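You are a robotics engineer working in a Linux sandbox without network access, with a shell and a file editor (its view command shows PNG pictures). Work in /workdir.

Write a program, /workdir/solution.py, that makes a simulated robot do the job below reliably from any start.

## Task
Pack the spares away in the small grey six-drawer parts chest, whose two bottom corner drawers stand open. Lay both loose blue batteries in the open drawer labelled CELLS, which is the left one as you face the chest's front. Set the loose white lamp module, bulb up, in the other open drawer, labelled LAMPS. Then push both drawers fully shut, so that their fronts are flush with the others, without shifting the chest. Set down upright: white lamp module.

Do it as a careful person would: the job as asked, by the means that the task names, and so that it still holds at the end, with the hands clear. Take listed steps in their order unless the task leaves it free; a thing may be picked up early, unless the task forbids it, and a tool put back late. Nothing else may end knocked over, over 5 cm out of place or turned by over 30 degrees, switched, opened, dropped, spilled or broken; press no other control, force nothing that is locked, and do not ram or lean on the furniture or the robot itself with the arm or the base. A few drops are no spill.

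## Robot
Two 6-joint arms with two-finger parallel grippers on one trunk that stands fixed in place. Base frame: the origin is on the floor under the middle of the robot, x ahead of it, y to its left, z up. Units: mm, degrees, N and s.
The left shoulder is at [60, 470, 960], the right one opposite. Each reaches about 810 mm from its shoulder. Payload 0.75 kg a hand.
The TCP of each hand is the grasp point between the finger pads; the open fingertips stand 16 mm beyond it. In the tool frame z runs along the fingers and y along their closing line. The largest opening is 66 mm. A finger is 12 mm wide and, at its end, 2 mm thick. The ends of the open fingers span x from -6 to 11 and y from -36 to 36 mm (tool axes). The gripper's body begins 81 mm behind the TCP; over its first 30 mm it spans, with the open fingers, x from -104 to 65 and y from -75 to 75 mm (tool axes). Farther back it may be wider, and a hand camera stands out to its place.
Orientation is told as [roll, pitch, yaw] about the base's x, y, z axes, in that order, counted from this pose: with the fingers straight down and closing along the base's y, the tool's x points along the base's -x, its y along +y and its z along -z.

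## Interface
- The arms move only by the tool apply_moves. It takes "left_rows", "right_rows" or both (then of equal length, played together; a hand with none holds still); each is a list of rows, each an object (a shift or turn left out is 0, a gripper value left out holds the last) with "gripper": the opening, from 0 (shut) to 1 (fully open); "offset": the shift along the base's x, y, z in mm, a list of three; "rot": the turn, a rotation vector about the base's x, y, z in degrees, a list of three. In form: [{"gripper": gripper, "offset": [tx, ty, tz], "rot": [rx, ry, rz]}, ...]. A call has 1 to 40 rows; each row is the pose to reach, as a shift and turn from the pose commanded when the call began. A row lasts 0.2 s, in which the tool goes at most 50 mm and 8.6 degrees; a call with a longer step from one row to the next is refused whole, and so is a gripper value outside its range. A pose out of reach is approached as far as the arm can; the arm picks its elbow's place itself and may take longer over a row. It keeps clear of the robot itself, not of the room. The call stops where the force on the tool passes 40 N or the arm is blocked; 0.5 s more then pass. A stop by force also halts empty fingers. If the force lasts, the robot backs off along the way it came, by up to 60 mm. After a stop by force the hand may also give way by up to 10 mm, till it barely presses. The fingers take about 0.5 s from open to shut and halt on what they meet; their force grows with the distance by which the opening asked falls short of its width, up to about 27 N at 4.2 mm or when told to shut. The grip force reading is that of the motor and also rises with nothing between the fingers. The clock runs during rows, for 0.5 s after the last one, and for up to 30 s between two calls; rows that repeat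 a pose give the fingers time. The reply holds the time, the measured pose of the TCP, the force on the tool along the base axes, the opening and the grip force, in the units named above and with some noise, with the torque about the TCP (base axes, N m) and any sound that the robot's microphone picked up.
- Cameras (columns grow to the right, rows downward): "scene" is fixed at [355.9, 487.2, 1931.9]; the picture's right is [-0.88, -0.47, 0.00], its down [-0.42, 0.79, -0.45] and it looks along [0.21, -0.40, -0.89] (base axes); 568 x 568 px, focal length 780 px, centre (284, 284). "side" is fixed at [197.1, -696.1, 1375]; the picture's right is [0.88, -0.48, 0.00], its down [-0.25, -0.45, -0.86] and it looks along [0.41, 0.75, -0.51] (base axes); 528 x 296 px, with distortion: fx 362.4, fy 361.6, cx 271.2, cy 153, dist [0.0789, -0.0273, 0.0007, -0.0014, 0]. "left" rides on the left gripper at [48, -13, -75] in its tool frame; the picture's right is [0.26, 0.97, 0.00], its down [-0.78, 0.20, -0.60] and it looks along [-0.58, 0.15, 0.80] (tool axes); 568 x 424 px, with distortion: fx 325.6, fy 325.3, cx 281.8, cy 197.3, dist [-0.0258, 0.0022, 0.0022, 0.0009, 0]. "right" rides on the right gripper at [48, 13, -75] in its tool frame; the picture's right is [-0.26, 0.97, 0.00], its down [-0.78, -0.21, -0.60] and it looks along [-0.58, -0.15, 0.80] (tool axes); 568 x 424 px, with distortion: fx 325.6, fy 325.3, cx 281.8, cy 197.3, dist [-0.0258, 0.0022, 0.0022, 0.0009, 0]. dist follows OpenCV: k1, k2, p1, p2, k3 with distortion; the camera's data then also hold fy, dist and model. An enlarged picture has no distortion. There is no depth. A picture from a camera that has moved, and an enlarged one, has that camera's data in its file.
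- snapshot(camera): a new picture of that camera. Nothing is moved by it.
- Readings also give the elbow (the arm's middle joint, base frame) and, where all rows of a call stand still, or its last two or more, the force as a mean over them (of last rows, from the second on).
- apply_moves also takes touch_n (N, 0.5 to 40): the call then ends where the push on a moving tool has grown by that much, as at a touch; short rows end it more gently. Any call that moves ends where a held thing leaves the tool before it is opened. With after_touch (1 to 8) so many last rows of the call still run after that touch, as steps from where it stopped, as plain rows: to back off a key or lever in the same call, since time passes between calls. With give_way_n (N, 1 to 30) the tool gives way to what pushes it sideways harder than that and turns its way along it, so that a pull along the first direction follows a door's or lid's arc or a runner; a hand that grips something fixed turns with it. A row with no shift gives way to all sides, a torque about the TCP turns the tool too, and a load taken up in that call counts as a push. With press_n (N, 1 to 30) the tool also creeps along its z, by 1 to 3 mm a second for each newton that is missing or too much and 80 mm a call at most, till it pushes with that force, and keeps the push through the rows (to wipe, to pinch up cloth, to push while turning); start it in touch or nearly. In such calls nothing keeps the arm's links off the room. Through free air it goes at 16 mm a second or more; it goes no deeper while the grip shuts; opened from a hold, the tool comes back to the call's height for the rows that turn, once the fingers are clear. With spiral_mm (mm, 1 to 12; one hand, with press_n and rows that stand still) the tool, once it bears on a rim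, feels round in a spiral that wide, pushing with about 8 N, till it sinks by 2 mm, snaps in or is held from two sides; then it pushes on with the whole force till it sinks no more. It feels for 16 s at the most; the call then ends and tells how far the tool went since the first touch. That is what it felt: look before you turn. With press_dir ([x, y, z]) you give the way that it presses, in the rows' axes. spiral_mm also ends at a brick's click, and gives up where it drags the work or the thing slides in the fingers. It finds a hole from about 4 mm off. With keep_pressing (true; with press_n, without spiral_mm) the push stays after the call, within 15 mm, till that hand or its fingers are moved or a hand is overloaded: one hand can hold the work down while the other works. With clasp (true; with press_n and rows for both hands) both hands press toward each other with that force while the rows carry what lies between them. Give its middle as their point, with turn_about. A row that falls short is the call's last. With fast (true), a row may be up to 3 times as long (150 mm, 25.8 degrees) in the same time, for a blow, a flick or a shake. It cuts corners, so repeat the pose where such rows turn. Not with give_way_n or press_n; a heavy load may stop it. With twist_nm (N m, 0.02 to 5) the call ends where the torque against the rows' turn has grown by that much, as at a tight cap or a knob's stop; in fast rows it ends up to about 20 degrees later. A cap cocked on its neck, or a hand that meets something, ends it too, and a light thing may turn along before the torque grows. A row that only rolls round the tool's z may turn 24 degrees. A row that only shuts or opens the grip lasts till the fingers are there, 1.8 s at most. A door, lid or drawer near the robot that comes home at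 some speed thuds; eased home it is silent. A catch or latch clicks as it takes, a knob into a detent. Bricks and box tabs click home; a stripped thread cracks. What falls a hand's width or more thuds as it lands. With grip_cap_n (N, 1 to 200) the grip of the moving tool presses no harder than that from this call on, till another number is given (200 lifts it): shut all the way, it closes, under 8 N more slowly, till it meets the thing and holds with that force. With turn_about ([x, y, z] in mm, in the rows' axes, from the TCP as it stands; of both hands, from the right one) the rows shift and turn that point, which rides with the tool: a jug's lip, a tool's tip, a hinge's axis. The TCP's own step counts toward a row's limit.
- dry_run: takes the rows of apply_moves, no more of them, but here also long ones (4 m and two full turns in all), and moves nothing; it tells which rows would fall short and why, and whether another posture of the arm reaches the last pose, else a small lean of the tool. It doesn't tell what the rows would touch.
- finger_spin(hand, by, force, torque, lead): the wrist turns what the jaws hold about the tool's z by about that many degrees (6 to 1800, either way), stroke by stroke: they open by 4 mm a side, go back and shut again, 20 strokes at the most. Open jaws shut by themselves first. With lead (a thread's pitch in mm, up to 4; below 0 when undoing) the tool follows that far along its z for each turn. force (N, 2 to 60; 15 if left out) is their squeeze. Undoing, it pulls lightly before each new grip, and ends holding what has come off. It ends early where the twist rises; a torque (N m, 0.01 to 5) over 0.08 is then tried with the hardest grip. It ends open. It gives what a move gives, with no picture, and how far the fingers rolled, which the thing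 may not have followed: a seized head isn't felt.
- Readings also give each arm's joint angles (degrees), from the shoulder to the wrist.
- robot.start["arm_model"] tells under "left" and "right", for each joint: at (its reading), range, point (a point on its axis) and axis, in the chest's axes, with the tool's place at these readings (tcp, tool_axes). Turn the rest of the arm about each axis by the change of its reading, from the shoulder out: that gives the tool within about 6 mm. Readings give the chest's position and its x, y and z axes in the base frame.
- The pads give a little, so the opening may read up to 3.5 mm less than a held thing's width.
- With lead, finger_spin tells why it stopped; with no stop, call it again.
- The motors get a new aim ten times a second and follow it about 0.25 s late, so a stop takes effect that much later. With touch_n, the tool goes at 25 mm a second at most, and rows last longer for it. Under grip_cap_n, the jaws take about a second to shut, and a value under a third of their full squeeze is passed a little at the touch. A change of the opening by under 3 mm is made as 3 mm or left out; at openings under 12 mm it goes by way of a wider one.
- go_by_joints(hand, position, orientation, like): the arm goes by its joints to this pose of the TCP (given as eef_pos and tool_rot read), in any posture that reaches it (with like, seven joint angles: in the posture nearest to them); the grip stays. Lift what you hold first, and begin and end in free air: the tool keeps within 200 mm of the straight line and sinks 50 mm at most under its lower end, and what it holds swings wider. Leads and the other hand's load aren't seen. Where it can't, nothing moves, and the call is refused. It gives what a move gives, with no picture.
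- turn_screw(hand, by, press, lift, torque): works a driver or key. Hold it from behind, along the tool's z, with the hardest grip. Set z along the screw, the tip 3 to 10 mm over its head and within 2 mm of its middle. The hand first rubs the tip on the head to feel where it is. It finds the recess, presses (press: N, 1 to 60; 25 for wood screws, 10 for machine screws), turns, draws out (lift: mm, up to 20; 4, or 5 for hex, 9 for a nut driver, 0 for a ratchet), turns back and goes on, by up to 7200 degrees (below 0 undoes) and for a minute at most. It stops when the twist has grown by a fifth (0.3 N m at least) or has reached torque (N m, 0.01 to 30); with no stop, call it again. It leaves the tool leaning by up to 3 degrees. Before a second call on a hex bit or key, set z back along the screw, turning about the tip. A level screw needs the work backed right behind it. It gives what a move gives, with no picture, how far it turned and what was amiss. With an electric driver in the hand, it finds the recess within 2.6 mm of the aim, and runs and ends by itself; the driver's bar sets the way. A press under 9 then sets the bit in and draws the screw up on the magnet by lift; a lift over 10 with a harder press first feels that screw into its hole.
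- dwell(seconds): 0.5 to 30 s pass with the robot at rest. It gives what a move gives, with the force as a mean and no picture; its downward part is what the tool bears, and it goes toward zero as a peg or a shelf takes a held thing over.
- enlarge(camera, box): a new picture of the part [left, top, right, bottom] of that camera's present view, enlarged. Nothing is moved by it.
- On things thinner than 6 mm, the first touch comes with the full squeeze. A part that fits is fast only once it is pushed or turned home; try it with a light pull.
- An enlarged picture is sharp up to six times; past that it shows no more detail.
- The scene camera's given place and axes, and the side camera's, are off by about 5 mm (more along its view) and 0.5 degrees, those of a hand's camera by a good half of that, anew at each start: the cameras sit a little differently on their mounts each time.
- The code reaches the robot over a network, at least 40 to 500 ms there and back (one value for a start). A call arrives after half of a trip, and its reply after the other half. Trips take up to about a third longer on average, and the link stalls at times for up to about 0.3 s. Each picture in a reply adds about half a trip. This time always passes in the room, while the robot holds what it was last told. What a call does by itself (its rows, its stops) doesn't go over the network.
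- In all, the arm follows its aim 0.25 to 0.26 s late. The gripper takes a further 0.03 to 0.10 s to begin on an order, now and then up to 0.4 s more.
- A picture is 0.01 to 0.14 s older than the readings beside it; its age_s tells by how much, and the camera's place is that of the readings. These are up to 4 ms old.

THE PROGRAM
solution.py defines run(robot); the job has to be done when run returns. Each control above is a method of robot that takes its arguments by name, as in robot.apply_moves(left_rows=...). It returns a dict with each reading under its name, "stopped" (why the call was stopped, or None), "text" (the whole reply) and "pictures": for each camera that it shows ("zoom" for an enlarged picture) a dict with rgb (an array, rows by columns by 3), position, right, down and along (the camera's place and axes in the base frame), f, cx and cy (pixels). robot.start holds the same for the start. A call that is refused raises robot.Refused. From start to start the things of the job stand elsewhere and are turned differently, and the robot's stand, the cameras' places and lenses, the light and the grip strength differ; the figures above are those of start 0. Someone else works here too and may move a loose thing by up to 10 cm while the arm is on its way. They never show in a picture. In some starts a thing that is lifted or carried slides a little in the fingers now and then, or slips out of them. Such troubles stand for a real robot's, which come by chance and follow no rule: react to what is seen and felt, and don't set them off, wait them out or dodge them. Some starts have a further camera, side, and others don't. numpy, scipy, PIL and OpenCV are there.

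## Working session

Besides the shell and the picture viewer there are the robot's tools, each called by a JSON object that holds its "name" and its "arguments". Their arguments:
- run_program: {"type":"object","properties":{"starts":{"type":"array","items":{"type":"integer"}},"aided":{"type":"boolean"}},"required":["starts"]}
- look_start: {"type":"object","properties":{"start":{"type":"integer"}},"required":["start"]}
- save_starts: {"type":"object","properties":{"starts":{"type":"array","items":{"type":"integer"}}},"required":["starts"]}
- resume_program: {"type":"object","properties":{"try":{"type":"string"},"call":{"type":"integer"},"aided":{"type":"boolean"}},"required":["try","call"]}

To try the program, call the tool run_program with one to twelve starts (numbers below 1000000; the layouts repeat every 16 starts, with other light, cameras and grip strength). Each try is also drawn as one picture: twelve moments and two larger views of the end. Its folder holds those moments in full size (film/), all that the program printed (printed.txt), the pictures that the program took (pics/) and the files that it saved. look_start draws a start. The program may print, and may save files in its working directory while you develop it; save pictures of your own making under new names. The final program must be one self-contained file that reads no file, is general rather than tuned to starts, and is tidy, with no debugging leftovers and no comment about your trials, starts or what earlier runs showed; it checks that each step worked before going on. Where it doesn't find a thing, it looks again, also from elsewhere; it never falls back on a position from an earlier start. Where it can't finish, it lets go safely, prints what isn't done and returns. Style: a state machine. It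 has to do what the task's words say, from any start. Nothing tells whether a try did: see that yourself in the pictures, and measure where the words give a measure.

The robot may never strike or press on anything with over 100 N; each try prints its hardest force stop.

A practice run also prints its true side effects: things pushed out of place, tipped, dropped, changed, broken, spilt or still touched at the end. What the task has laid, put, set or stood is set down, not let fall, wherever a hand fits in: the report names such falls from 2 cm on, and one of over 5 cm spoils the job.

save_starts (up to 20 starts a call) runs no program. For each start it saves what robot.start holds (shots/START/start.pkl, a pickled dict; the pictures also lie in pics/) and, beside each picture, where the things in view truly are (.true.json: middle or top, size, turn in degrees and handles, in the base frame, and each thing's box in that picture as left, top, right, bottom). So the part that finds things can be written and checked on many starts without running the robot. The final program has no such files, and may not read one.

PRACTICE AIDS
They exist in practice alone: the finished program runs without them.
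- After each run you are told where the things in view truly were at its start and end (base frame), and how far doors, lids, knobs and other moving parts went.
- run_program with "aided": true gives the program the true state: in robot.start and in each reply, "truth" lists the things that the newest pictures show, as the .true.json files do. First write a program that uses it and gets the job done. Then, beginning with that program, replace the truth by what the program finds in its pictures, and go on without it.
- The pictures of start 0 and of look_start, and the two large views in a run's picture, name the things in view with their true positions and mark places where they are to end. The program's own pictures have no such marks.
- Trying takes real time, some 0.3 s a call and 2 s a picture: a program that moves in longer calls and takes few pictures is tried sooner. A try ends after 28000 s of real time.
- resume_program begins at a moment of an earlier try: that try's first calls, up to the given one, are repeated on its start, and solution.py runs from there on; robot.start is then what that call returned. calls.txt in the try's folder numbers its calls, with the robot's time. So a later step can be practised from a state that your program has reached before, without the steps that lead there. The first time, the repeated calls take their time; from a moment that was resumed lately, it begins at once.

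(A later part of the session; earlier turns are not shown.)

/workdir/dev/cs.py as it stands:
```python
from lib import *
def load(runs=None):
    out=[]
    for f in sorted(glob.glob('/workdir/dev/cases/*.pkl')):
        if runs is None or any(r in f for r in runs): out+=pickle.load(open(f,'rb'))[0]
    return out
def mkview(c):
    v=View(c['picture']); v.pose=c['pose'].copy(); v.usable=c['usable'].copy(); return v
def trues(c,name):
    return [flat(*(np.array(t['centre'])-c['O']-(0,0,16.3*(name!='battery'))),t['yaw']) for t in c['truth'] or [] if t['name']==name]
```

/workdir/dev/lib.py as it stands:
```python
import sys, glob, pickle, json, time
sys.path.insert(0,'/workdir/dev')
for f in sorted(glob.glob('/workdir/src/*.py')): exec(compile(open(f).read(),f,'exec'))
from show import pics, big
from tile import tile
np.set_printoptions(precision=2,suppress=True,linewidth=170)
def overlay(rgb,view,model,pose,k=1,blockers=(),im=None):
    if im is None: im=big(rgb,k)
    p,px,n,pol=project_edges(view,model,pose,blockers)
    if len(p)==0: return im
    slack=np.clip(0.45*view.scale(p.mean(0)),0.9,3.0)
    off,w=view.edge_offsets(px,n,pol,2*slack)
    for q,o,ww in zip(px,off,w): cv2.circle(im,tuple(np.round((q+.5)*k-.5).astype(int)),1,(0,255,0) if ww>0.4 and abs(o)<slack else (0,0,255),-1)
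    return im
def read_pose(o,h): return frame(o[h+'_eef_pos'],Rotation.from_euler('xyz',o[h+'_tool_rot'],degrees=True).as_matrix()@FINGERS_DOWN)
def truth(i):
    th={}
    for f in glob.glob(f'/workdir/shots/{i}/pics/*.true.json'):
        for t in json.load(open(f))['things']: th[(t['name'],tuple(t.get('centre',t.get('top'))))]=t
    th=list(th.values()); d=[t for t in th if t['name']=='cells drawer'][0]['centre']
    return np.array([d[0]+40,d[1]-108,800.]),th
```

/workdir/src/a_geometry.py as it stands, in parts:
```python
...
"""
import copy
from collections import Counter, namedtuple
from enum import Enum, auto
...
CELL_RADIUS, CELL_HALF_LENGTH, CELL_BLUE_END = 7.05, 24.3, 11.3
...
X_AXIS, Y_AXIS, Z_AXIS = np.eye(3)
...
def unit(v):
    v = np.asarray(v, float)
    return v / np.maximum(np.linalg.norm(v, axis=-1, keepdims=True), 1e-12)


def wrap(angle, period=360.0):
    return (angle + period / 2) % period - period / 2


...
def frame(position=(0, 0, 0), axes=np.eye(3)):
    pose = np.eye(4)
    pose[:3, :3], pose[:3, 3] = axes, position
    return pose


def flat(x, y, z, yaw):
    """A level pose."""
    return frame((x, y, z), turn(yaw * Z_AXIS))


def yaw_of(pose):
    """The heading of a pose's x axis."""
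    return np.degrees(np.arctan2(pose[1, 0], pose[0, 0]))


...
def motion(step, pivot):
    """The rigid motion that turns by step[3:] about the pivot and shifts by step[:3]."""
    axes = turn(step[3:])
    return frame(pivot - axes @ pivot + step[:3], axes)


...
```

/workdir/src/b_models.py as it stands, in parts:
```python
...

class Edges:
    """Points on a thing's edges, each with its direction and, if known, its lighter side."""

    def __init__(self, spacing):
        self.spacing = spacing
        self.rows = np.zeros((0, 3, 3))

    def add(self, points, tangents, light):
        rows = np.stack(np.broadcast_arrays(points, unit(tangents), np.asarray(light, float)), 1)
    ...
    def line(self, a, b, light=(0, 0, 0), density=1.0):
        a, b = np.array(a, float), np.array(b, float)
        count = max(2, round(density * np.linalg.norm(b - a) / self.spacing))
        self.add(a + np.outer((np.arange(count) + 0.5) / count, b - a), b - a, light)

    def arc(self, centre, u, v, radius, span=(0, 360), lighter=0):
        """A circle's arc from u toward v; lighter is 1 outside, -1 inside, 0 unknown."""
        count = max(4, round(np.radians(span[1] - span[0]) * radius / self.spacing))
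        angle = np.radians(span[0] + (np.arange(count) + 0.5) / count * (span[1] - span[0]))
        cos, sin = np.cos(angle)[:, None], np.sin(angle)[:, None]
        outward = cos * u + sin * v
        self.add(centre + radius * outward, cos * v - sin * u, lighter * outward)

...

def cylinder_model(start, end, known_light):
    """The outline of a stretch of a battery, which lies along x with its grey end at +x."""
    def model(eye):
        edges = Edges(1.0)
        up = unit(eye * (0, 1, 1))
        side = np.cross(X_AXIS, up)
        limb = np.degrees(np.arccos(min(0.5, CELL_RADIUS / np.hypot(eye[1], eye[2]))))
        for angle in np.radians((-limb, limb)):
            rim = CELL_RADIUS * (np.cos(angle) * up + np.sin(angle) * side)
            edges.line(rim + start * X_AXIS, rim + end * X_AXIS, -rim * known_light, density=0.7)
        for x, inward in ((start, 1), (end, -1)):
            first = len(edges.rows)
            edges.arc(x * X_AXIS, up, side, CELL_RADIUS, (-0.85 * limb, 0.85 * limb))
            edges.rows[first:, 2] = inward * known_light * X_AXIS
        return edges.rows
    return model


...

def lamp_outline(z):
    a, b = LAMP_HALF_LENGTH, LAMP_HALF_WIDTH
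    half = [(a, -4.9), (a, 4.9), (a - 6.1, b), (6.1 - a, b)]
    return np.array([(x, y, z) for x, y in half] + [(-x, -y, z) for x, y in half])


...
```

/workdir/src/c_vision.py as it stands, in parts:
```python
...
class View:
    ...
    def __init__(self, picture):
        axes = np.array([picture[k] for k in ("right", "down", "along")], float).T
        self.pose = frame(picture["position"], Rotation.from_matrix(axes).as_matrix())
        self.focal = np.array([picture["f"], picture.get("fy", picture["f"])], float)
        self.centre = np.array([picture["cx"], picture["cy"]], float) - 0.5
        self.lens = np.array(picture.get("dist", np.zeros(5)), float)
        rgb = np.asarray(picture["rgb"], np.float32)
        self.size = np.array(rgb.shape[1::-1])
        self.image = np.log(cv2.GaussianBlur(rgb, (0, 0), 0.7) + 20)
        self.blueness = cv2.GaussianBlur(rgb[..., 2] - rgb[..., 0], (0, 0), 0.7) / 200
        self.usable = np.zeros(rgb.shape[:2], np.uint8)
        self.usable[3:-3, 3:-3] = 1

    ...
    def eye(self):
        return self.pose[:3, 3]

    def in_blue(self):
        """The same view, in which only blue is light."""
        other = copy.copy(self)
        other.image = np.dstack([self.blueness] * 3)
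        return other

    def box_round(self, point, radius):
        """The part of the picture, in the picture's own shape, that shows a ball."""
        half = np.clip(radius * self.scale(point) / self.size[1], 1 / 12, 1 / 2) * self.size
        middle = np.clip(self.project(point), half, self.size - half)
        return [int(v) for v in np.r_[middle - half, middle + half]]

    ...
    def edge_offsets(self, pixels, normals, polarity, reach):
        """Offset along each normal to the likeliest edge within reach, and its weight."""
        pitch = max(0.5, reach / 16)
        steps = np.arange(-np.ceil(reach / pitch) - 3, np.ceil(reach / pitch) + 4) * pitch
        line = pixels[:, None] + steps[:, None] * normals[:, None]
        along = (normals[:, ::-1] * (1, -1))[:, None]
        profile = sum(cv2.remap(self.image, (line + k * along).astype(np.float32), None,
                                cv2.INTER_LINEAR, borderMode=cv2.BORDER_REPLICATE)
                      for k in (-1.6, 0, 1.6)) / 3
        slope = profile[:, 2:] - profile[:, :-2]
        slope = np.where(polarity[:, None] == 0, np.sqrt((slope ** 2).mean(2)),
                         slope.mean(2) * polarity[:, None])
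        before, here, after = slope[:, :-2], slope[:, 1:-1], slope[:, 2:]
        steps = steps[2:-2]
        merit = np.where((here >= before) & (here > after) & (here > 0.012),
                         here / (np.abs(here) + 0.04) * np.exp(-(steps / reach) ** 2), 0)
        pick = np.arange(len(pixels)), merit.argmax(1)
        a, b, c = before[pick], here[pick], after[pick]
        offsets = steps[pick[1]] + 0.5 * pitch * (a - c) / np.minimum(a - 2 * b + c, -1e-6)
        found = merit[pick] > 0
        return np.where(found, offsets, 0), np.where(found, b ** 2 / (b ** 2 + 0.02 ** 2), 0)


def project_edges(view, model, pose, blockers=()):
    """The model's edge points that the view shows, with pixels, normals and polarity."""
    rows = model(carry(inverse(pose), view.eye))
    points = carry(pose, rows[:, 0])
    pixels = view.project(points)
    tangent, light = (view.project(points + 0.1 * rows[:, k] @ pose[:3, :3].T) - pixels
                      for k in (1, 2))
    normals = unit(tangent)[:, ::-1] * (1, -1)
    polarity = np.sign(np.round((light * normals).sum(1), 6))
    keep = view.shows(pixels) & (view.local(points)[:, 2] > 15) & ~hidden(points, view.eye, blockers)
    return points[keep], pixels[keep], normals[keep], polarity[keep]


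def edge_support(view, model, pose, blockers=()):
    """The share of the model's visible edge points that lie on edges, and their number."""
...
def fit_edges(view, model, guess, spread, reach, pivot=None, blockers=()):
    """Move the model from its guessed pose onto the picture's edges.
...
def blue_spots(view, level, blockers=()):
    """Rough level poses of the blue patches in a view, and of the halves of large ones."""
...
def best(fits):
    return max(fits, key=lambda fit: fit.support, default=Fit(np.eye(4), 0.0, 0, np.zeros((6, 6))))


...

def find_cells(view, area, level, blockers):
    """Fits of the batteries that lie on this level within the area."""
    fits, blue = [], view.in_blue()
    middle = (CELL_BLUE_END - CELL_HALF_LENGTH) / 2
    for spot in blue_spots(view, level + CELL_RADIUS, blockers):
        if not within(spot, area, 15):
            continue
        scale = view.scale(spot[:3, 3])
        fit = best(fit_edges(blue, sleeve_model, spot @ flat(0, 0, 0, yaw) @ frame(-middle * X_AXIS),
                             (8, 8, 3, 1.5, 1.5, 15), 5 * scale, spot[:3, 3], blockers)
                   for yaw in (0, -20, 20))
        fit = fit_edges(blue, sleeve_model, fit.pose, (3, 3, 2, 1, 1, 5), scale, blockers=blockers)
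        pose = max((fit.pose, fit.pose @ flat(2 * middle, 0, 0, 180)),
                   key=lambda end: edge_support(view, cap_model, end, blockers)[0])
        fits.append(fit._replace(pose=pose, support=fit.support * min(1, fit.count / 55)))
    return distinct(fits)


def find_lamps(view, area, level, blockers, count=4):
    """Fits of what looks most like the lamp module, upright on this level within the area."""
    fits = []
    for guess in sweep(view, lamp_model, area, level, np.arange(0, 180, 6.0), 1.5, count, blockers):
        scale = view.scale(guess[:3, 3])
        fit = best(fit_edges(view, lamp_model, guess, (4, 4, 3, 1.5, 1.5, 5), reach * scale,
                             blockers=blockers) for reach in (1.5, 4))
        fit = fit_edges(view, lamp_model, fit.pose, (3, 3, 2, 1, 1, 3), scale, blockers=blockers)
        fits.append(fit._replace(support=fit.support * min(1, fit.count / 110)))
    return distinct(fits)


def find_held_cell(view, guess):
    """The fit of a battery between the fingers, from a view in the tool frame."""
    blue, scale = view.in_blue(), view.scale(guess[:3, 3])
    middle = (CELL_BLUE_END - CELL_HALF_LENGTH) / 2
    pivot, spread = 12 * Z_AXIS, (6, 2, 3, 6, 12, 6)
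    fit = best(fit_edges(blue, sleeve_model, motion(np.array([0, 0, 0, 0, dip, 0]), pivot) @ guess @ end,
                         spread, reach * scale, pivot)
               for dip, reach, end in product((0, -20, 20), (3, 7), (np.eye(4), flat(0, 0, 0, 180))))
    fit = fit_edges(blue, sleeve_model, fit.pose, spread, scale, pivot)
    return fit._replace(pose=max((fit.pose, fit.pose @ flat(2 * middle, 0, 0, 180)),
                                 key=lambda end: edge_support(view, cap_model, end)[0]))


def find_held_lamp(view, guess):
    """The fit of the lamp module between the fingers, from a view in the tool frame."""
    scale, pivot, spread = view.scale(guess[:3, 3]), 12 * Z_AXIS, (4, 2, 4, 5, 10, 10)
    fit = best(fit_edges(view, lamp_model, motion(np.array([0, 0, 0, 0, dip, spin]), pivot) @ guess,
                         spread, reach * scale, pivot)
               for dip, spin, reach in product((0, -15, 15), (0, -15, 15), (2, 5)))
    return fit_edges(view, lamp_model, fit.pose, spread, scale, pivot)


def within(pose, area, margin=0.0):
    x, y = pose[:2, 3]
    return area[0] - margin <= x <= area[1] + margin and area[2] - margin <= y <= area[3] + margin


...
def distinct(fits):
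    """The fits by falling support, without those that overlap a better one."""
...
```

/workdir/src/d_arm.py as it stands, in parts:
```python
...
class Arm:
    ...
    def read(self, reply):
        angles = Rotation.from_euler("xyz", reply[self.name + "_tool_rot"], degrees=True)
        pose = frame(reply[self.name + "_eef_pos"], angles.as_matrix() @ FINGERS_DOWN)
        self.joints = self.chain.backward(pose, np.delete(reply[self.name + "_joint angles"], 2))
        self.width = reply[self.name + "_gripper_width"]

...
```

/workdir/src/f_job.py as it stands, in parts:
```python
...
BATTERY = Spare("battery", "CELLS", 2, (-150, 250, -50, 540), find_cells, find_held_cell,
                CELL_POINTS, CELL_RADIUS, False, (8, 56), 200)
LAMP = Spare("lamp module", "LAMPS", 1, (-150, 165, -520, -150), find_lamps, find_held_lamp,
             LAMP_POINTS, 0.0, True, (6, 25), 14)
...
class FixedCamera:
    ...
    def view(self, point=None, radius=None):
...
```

View /workdir/dev/v.png

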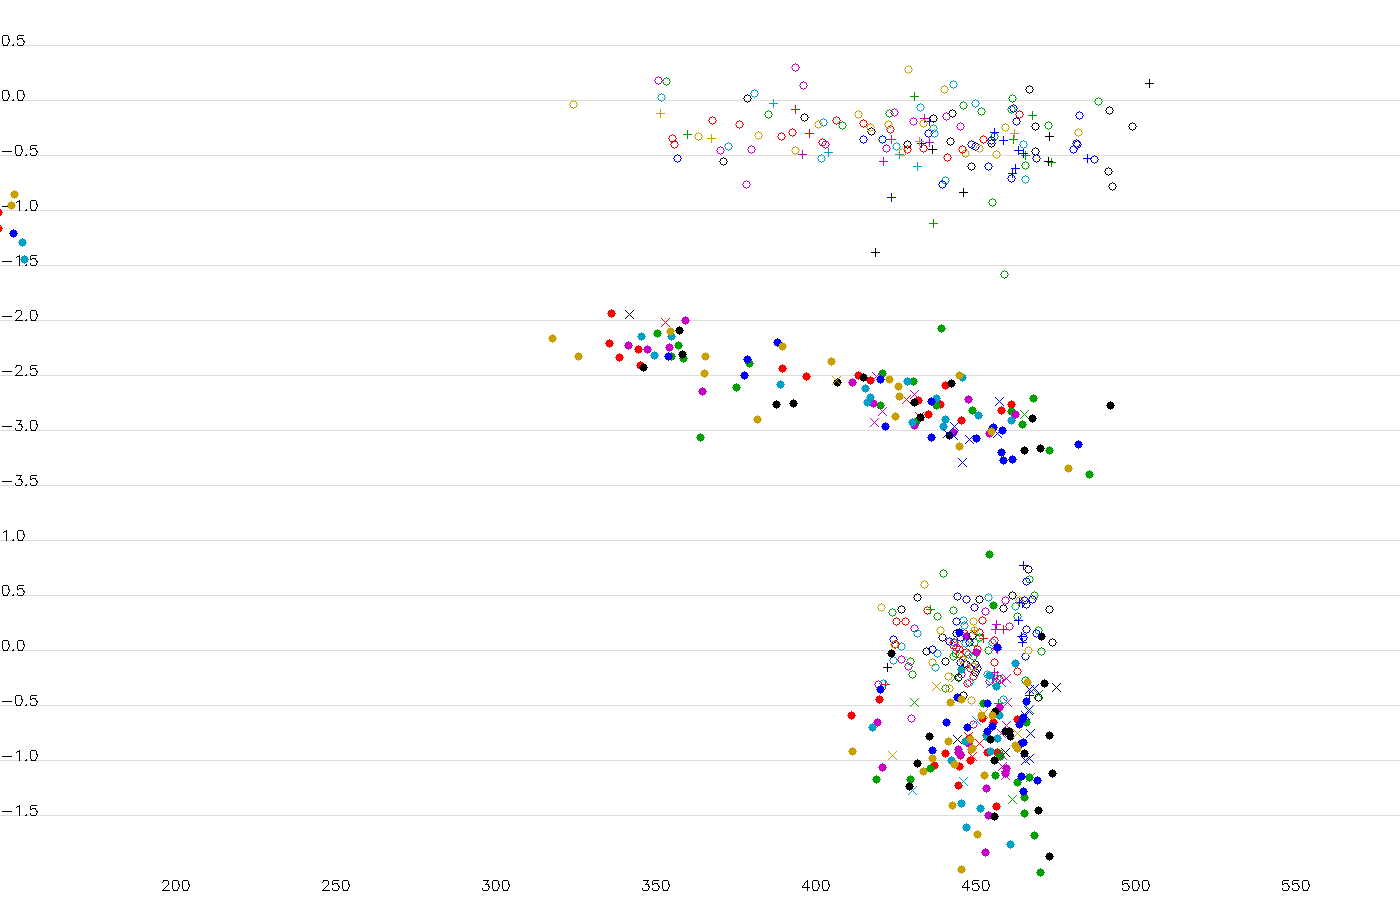

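```bash
cd /workdir; python3 - <<'E'
import pickle,numpy as np
np.set_printoptions(precision=3,suppress=True,linewidth=170)
rows=pickle.load(open('/workdir/dev/lags.pkl','rb'))
ok=lambda r,j: r['head'][j]!=0 and r['len'][j]>0.5 and abs(r['moved'][j])>0.3 and not (r['run']=='010_start0' and 96<r['i']<120) and not(r['run']=='010_start10' and 42<r['i']<92) and not (r['run']=='010_start9' and 52<r['i']<62)
for j in range(6):
    res={}
    for s in(1,-1):
        R=[r for r in rows if ok(r,j) and r['head'][j]==s]
        y=np.array([r['lag'][j] for r in R])
        A=np.array([[1,r['wr']-500] for r in R]) if j==1 else np.ones((len(R),1))
        c=np.linalg.lstsq(A,y,rcond=None)[0]; e=y-A@c
        extra=''
        if j in(1,2):
            B=np.array([[1,r['wr']-500,r['el']-200,r['tcp']-r['wr']-80,min(abs(r['moved'][j])/r['nrow'][j],2),1/r['nrow'][j]] for r in R]); c2=np.linalg.lstsq(B,y,rcond=None)[0]; extra=(c2,(y-B@c2).std().round(2))
        print('joint',j,'dir',s,len(R),c,'sd',e.std().round(2),extra)
        for r,ee in zip(R,e): res[(r['run'],r['h'],r['i'])]=(s,ee,abs(r['moved'][j]),r)
    keys=sorted(res); same=[];flip=[];near=[]
    for a,b in zip(keys,keys[1:]):
        if a[:2]==b[:2]:
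            (same if res[a][0]==res[b][0] else flip).append((res[a][1],res[b][1]))
            if res[a][0]==res[b][0] and res[b][2]<1.5: near.append((res[a][1],res[b][1]))
    from collections import defaultdict
    g=defaultdict(list)
    for k in keys: g[k[:2]+(res[k][0],)].append(res[k][1])
    print('    corr same %.2f (near %.2f n%d) flip %.2f; sd of per-arm means %.2f'%(np.corrcoef(np.array(same).T)[0,1],np.corrcoef(np.array(near).T)[0,1],len(near),np.corrcoef(np.array(flip).T)[0,1],np.std([np.mean(v) for v in g.values()])))
E
```

```text
joint 0 dir 1 174 [0.163] sd 0.11 
joint 0 dir -1 169 [-0.178] sd 0.15 
    corr same 0.17 (near 0.51 n39) flip 0.03; sd of per-arm means 0.04
joint 1 dir 1 262 [-0.325 -0.002] sd 0.23 (array([-0.207, -0.002, -0.   ,  0.   , -0.045, -0.525]), np.float64(0.23))
joint 1 dir -1 162 [-2.757 -0.006] sd 0.22 (array([-2.74 , -0.007,  0.001, -0.002, -0.023, -0.199]), np.float64(0.2))
    corr same 0.20 (near 0.64 n35) flip -0.04; sd of per-arm means 0.09
joint 2 dir 1 159 [0.025] sd 0.3 (array([ 0.186,  0.005, -0.004,  0.002,  0.065, -0.805]), np.float64(0.29))
joint 2 dir -1 257 [-0.84] sd 0.42 (array([-1.049, -0.002,  0.003, -0.001,  0.026,  0.796]), np.float64(0.42))
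    corr same 0.13 (near 0.45 n46) flip -0.05; sd of per-arm means 0.13
joint 3 dir 1 158 [0.061] sd 0.27 
joint 3 dir -1 167 [-0.247] sd 0.3 
    corr same 0.34 (near 0.60 n35) flip 0.22; sd of per-arm means 0.09
joint 4 dir 1 236 [0.18] sd 0.31 
joint 4 dir -1 159 [-0.26] sd 0.28 
    corr same 0.26 (near 0.58 n47) flip 0.04; sd of per-arm means 0.08
joint 5 dir 1 170 [0.185] sd 0.34 
joint 5 dir -1 154 [-0.17] sd 0.32 
    corr same 0.15 (near 0.54 n16) flip 0.17; sd of per-arm means 0.10
```

```bash
cd /workdir; python3 - <<'E'
p='src/b_models.py'; s=open(p).read()
a=s.index('class Edges:'); b=s.index('    def __init__(self, spacing):')
s=s[:a]+'''BLUER = 2


class Edges:
    """Points on a thing's edges, each with its direction and, if known, its lighter side.

    That side is given as a unit vector; one of length BLUER gives the bluer side instead.
    """

'''+s[b:]
a=s.index('def cylinder_model('); b=s.index('def lamp_outline(')
s=s[:a]+'''def cell_model(eye):
    """A battery about its middle; it lies along x with its grey cap at +x."""
    edges = Edges(1.0)
    up = unit(eye * (0, 1, 1))
    side = np.cross(X_AXIS, up)
    limb = np.degrees(np.arccos(min(0.5, CELL_RADIUS / np.hypot(eye[1], eye[2]))))
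    start, border, end = np.outer((-CELL_HALF_LENGTH, CELL_BLUE_END, CELL_HALF_LENGTH), X_AXIS)
    for angle in np.radians((-limb, limb)):
        outward = np.cos(angle) * up + np.sin(angle) * side
        rim = CELL_RADIUS * outward
        edges.line(rim + start, rim + border, -BLUER * outward, density=0.7)
        edges.line(rim + border, rim + end, density=0.7)
    for centre, blue_side in ((start, 1), (border, -1), (end, 0)):
        first = len(edges.rows)
        edges.arc(centre, up, side, CELL_RADIUS, (-0.85 * limb, 0.85 * limb))
        edges.rows[first:, 2] = BLUER * blue_side * X_AXIS
    if abs(eye[0]) > CELL_HALF_LENGTH + 0.3 * np.hypot(eye[1], eye[2]):
        edges.arc(np.sign(eye[0]) * end, up, side, CELL_RADIUS, (limb, 360 - limb))
    return edges.rows


def sleeve_model(eye):
    """The outline of a battery's blue part."""
    rows = cell_model(eye)
    return rows[rows[:, 2].any(1)]


'''+s[b:]
open(p,'w').write(s)

p='src/c_vision.py'; s=open(p).read()
a=s.index('    def in_blue(self):'); b=s.index('    def box_round(')
s=s[:a]+s[b:]
s=s.replace("""        self.blueness = cv2.GaussianBlur(rgb[..., 2] - rgb[..., 0], (0, 0), 0.7) / 200
""","""        blueness = cv2.GaussianBlur(rgb[..., 2] - rgb[..., 0], (0, 0), 0.7) / 200
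        self.layers = np.dstack([self.image, blueness])
""")
s=s.replace("profile = sum(cv2.remap(self.image, (line","profile = sum(cv2.remap(self.layers, (line")
s=s.replace("""        slope = np.where(polarity[:, None] == 0, np.sqrt((slope ** 2).mean(2)),
                         slope.mean(2) * polarity[:, None])
""","""        colours, kind, sign = slope[..., :3], np.abs(polarity)[:, None], np.sign(polarity)[:, None]
        slope = np.select([kind == 0, kind == BLUER],
                          [np.sqrt((colours ** 2).mean(2)), sign * slope[..., 3]], sign * colours.mean(2))
""")
s=s.replace("""    polarity = np.sign(np.round((light * normals).sum(1), 6))
""","""    polarity = np.sign(np.round((light * normals).sum(1), 6)) * np.rint(np.linalg.norm(rows[:, 2], axis=1))
""")
a=s.index('def find_cells('); b=s.index('def find_lamps(')
s=s[:a]+'''def both_ways(pose, middle):
    """A pose, and the same turned end for end about a point on its x axis."""
    return pose, pose @ flat(2 * middle, 0, 0, 180)


def find_cells(view, area, level, blockers):
    """Fits of the batteries that lie on this level within the area."""
    fits, middle = [], (CELL_BLUE_END - CELL_HALF_LENGTH) / 2
    for spot in blue_spots(view, level + CELL_RADIUS, blockers):
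        if not within(spot, area, 15):
            continue
        scale = view.scale(spot[:3, 3])
        sleeve = best(fit_edges(view, sleeve_model, spot @ flat(0, 0, 0, yaw) @ frame(-middle * X_AXIS),
                                (8, 8, 0.5, 0.5, 0.5, 15), 5 * scale, spot[:3, 3], blockers)
                      for yaw in (0, -20, 20))
        fit = best(fit_edges(view, cell_model, pose, (3, 3, 1.5, 0.5, 0.5, 4), scale, blockers=blockers)
                   for pose in both_ways(sleeve.pose, middle))
        support = min(fit.support + 0.1, edge_support(view, sleeve_model, fit.pose, blockers)[0])
        fits.append(fit._replace(support=support * min(1, sleeve.count / 55)))
    return distinct(fits)


'''+s[b:]
a=s.index('def find_held_cell('); b=s.index('def find_held_lamp(')
s=s[:a]+'''def find_held_cell(view, guess):
    """The fit of a battery between the fingers, from a view in the tool frame."""
    scale, pivot, spread = view.scale(guess[:3, 3]), 12 * Z_AXIS, (5, 1.5, 4, 3, 10, 3)
    fit = best(fit_edges(view, cell_model, motion(np.array([0, 0, 0, 0, dip, 0]), pivot) @ pose,
                         spread, reach * scale, pivot)
               for dip, reach, pose in product((0, -14, 14), (1.5, 5), both_ways(guess, 0)))
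    return fit_edges(view, cell_model, fit.pose, spread, scale, pivot)


'''+s[b:]
open(p,'w').write(s)
p='src/a_geometry.py'; s=open(p).read()
s=s.replace("import copy\n","")
open(p,'w').write(s)
E
cat > dev/t_cell.py <<'E'
from cs import *
def err(p,T):
    t=min(T,key=lambda t:np.linalg.norm(t[:3,3]-p[:3,3])); d=p[:3,3]-t[:3,3]
    return np.r_[d@t[:3,0],d@t[:3,1],d[2],wrap(yaw_of(p)-yaw_of(t)),np.degrees(np.arcsin(p[2,0]))]
which=sys.argv[1]
for f in sorted(glob.glob('/workdir/dev/cases/*.pkl')):
  if len(sys.argv)>2 and not any(a in f for a in sys.argv[2:]): continue
  E=[]
  for c in pickle.load(open(f,'rb'))[0]:
    T=trues(c,'battery')
    if not T: continue
    if c['kind']=='held BATTERY' and which=='held':
        t0=time.time(); o=find_held_cell(mkview(c),*c['args'])
        print(c['run'][4:],c['call'],'old',err(c['arm']@c['out'][0][0],T).round(1),'new %.2f n%d'%(o.support,o.count),err(c['arm']@o.pose,T).round(1),'%.1fs'%(time.time()-t0))
    if c['kind']=='BATTERY' and which=='table':
        o=find_cells(mkview(c),*c['args'])
        for x in o:
            e=err(x.pose,T); t=min(T,key=lambda t:np.linalg.norm(t[:3,3]-x.pose[:3,3]))
            if abs(t[2,3]-7-c['args'][1])>3: continue
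            old=min([err(y[0],[t]) for y in c['out']],key=lambda e:np.linalg.norm(e[:3]),default=np.zeros(5))
            if c['camera']!='scene' and c['zoom']: E.append((old,e,x.support))
            if np.linalg.norm(e[:3])>4.5 or abs(e[3])>4 or x.support<0.62: print('  ',c['run'][4:],c['call'],c['tag'],c['camera'],c['zoom'],'old',old.round(1),'new %.2f'%x.support,e.round(1))
  if E: print(f[-15:],len(E),'old rms',np.sqrt(np.mean([e[0][:3]**2 for e in E],0)),'new',np.sqrt(np.mean([e[1][:3]**2 for e in E],0)),'support',np.min([e[2] for e in E]).round(2))
E
cd dev; export OMP_NUM_THREADS=1; python3 t_cell.py held > h.txt & python3 t_cell.py table > t.txt; wait; cat h.txt t.txt
```

```text
start1 27 old [-0.9  0.2  0.6 -0.1  1.5] new 0.89 n90 [-1.1  0.2  0.5 -0.1  1.4] 0.1s
start1 30 old [1.3 0.4 2.5 0.  4.7] new 0.88 n90 [-0.6  0.3  1.  -0.   3.9] 0.1s
start1 51 old [-0.   0.4  1.   0.5  1.8] new 0.92 n92 [-1.6  0.  -0.2  0.2  0.9] 0.1s
start1 54 old [-0.7  0.2  0.8  1.  -6.6] new 0.87 n91 [-1.2  0.   0.5  0.8 -6.8] 0.1s
start0 33 old [-0.7  0.2  1.6 -0.2 -2.3] new 0.77 n77 [-1.   0.2  1.7 -0.1 -2.4] 0.1s
start0 36 old [  7.3   0.7  -1.8   2.9 -14.7] new 0.80 n76 [-0.9  0.6  1.   0.2 -9.8] 0.1s
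start0 37 old [-1.2  0.5  1.1 -0.1 -9.9] new 0.81 n63 [ 19.8  -1.4  -7.3 177.   28. ] 0.1s
start0 40 old [  6.8   0.5  -1.9   3.4 -15.1] new 0.80 n75 [ -1.1   0.3   0.8   0.4 -10.2] 0.1s
start0 41 old [ -1.5   0.2   1.    0.1 -10.4] new 0.81 n77 [ -1.    0.3   0.8   0.4 -10.1] 0.1s
start0 44 old [  5.8   0.3  -0.8   3.6 -14.4] new 0.79 n74 [  -0.     0.6   -1.2 -178.4   12.9] 0.1s
start0 45 old [   2.9    1.     1.3 -177.6   21.1] new 0.81 n78 [-1.   0.2  1.3  0.7 -9.3] 0.1s
start0 48 old [  -4.3   -0.1    3.3 -176.8   11.3] new 0.83 n76 [-0.8  0.3  1.2  0.2 -0.6] 0.1s
start0 49 old [ -10.1   -0.8    4.9 -176.7   11.5] new 0.84 n73 [-0.8  0.3  1.2  0.2 -0.6] 0.1s
start0 52 old [ -12.4   -0.9    6.  -176.7   12.6] new 0.64 n52 [ -2.7  -1.8   6.2 177.   27.6] 0.1s
start0 71 old [-0.6  1.6  1.5 -0.6 -0.2] new 0.92 n82 [-0.6  1.7  1.6 -0.3  0.1] 0.1s
start0 75 old [ 0.3 -1.2  0.2 -0.1  0.5] new 0.94 n82 [ 0.3 -1.1  0.4  0.2  1. ] 0.1s
start0 93 old [-0.5 -0.4  0.4  0.3  0.7] new 0.87 n92 [ 0.  -0.3  0.8  0.2  1. ] 0.1s
start0 96 old [-3.6 -0.4 -1.   0.7 -4.6] new 0.89 n92 [-0.7 -0.4  0.6  0.4 -3.4] 0.1s
start0 104 old [-2.4 -0.4 -0.3  0.5  1.2] new 0.91 n86 [-0.1 -0.3  1.   0.3  2. ] 0.1s
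start0 107 old [-0.1  0.3  0.9  0.3  1. ] new 0.89 n86 [-0.6  0.2  0.6  0.3  0.9] 0.1s
start10 29 old [-1.2 -0.1  1.   0.1  1.4] new 0.85 n85 [-2.9 -0.4 -0.   0.1  0.8] 0.1s
start10 32 old [-0.  -0.   1.2  0.5 -2.1] new 0.88 n85 [-1.5 -0.1  0.4  0.4 -2.6] 0.1s
start13 31 old [ 3.  -0.7  0.5  0.3 -1.3] new 0.79 n99 [ 1.9 -0.9  1.5  0.5 -2.2] 0.1s
start13 34 old [ 0.4 -0.3  0.1 -0.  -3.8] new 0.85 n98 [-0.9 -0.2  1.4  0.2 -4.7] 0.1s
start13 57 old [-0.1  0.5  0.8  0.9 -1.2] new 0.78 n99 [-1.8  0.3  2.3  1.1 -2.5] 0.1s
start13 60 old [ 1.7  0.6 -1.   0.5  2.9] new 0.82 n98 [-0.5  0.4  0.8  1.2  1.4] 0.1s
start2 27 old [ 0.2 -1.4  0.8  0.  -1.2] new 0.84 n98 [-0.9 -1.5  1.7  0.2 -1.8] 0.1s
start2 30 old [-0.   0.4  0.1  0.3  2.2] new 0.87 n96 [-1.2  0.5  1.   0.5  1.5] 0.1s
start4 27 old [-1.7 -0.5  1.1  0.6  1.5] new 0.22 n87 [-5.4  1.1 -1.1 22.4 16.4] 0.1s
start4 30 old [ 0.3 -0.2  1.8 -0.1  4.4] new 0.79 n85 [-1.3 -0.3  0.9 -0.1  3.9] 0.1s
start4 49 old [-0.2 -0.2  0.9  0.6  1.5] new 0.92 n88 [-1.8 -0.4 -0.1  0.7  0.8] 0.1s
start4 52 old [ 1.4 -0.1  2.4  0.7 -4.4] new 0.84 n87 [-1.2 -0.4  1.   0.6 -5.5] 0.1s
start9 27 old [  2.9   2.3   1.6   6.3 -13.1] new 0.76 n71 [-1.8  2.6  1.4  0.2 -1.6] 0.1s
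start9 30 old [ 4.5  0.4  1.2  2.2 -7.6] new 0.41 n55 [   0.     0.2   -0.6 -179.8   28. ] 0.1s
start9 51 old [ 12.5   2.   -3.9   6.9 -12.4] new 0.78 n79 [  -1.9   -0.1    0.2 -179.6    1.9] 0.1s
start9 54 old [13.4  1.5 -2.1  3.3 -8. ] new 0.60 n48 [21.9  2.  -5.5  5.8 -6.8] 0.1s
/009_start1.pkl 8 old rms [2.08 0.21 1.61] new [0.83 0.19 0.35] support 0.63
   start0 18 find scene True old [ 0.9 -2.2 -5.8  0.2  0.7] new 0.61 [ 0.5 -0.1 -0.3 -0.2 -0. ]
   start0 20 aim left True old [ 4.3 -4.2 -2.4  0.1  0.3] new 0.60 [ 0.2  0.   0.3 -1.4 -0.9]
   start0 62 find scene True old [ 0.9 -2.2 -5.8  0.   0.6] new 0.61 [ 0.5 -0.1 -0.4 -0.2 -0. ]
   start0 116 check_drawer left False old [ 9.3 -0.6 -6.8 -0.5  1.8] new 0.55 [ 2.4  0.1 -2.1 -0.8 -0.4]
   start0 116 check_drawer left False old [-18.9   1.3  -5.3  -0.5   0.4] new 0.35 [-15.5   0.3  -1.7  -1.7   0. ]
   start0 117 check_drawer left True old [11.7 -0.9 -8.4 -0.6  2.5] new 0.53 [ 0.4  0.4 -0.5 -0.5 -0.9]
   start0 117 check_drawer left True old [-14.8   0.1  -1.3   0.1   0.1] new 0.35 [-14.3  -0.1  -0.9  -0.1   0. ]
   start0 118 check_drawer left True old [11.5 -0.9 -8.3 -0.5  2.5] new 0.51 [ 0.7  0.4 -0.8 -0.5 -0.8]
   start0 118 check_drawer left True old [-15.4   0.2  -1.9   0.3  -0. ] new 0.36 [-14.4  -0.1  -1.    0.1   0. ]
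   start0 120 check_drawer left False old [ 1.5 -2.6 -3.7 -0.3 -0.4] new 0.59 [-0.8 -1.1 -0.9 -0.8 -0.6]
/010_start0.pkl 17 old rms [7.69 1.7  3.88] new [4.97 0.98 0.78] support 0.35
   start10 22 grip left True old [ 1.9 -5.6 -1.7 -0.6 -0.4] new 0.77 [ 1.3 -4.6 -1.1 -1.6 -0.6]
010_start10.pkl 4 old rms [3.5  2.84 2.45] new [1.89 2.32 0.66] support 0.75
   start13 41 check_drawer left False old [ 5.9 -0.2 -8.2 -0.2  2.3] new 0.77 [-10.6  -0.1  -3.9 179.9   0.2]
   start13 42 check_drawer left True old [ -9.9   0.2  -4.5 179.7  -0.6] new 0.83 [-11.3   0.2  -2.6 179.7   0.6]
   start13 67 check_drawer left False old [ 6.3 -0.3 -9.   0.4 -0.3] new 0.80 [ -11.1   -0.6   -3.8 -179.     0.2]
   start13 67 check_drawer left False old [ 4.8 -0.6 -5.7 -0.1  0.4] new 0.61 [-0.  -0.3 -1.  -0.2 -0.9]
   start13 68 check_drawer left True old [ 3.2 -0.5 -5.3  0.1  0.7] new 0.87 [ -10.9   -0.5   -3.9 -179.9    0.1]
010_start13.pkl 7 old rms [5.   0.52 3.54] new [6.27 0.49 1.85] support 0.67
/010_start2.pkl 3 old rms [3.84 0.49 4.21] new [1.07 0.74 0.95] support 0.63
   start4 59 check_drawer left False old [-7.6 -0.1 -8.5 -0.1 -1.4] new 0.52 [-0.8  0.3 -1.7 -0.1  0.8]
   start4 60 check_drawer left True old [-5.9  0.1 -6.8 -0.  -1. ] new 0.55 [ 0.2  0.2 -0.7  0.1  1.3]
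/010_start4.pkl 7 old rms [4.07 0.99 3.33] new [1.72 0.73 0.66] support 0.55
   start9 63 check_drawer left False old [ -9.7  -0.2  -2.9 179.6   0.1] new 0.84 [-11.1  -0.1  -1.5 179.6   0.7]
   start9 63 check_drawer left False old [ -7.3  -2.1  -4.9 177.7  -0.9] new 0.36 [ 1.1 -0.6 -0.7 -0.8 -0.5]
   start9 64 check_drawer left True old [ 4.  -1.  -3.1 -0.2  0.2] new 0.46 [-0.6 -0.   1.  -0.6 -1.5]
   start9 65 check_drawer left True old [-10.4  -0.1  -2.1 179.6   0.3] new 0.84 [-11.   -0.   -1.5 179.5   0.6]
   start9 65 check_drawer left True old [ 5.5 -1.4 -4.4 -0.3  0.9] new 0.48 [-0.3 -0.2  0.6 -0.9 -1.3]
   start9 67 check_drawer left False old [ 2.8 -3.7 -4.2 -0.4 -0.7] new 0.61 [ 0.5 -1.5 -1.1 -0.8 -0.7]
/010_start9.pkl 11 old rms [5.2  1.58 2.88] new [3.54 1.27 0.66] support 0.46
```

```bash
cd /workdir; cat > dev/v_cell.py <<'E'
from cs import *
ims=[]
for a in sys.argv[1:]:
    run,call=a.split(':')
    for c in pickle.load(open(glob.glob(f'/workdir/dev/cases/*{run}.pkl')[0],'rb'))[0]:
        if c['call']==int(call):
            v=mkview(c); f={'BATTERY':find_cells,'LAMP':find_lamps,'held BATTERY':find_held_cell,'held LAMP':find_held_lamp}[c['kind']]
            o=f(v,*c['args']); o=o if isinstance(o,list) else [o]; rgb=c['picture']['rgb']; im=big(rgb,1)
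            im[v.usable==0]=(im[v.usable==0]*0.7+(0,40,40)).astype(np.uint8)
            for x in o: im=overlay(None,v,cell_model if 'BATT' in c['kind'] else lamp_model,x.pose,im=im,blockers=c['args'][2] if len(c['args'])>2 else ())
            cv2.putText(im,f"{a} {[round(x.support,2) for x in o]}",(5,20),0,.6,(0,255,255),2); ims.append(cv2.resize(im,(568,424)))
while len(ims)%3: ims.append(ims[0]*0)
cv2.imwrite('/workdir/dev/v.png',np.vstack([np.hstack(ims[k:k+3]) for k in range(0,len(ims),3)]))
E
cd dev; python3 v_cell.py 010_start0:44 start9:30 start9:51 start13:42 start9:65 010_start0:117
```

```text
(no output)
```

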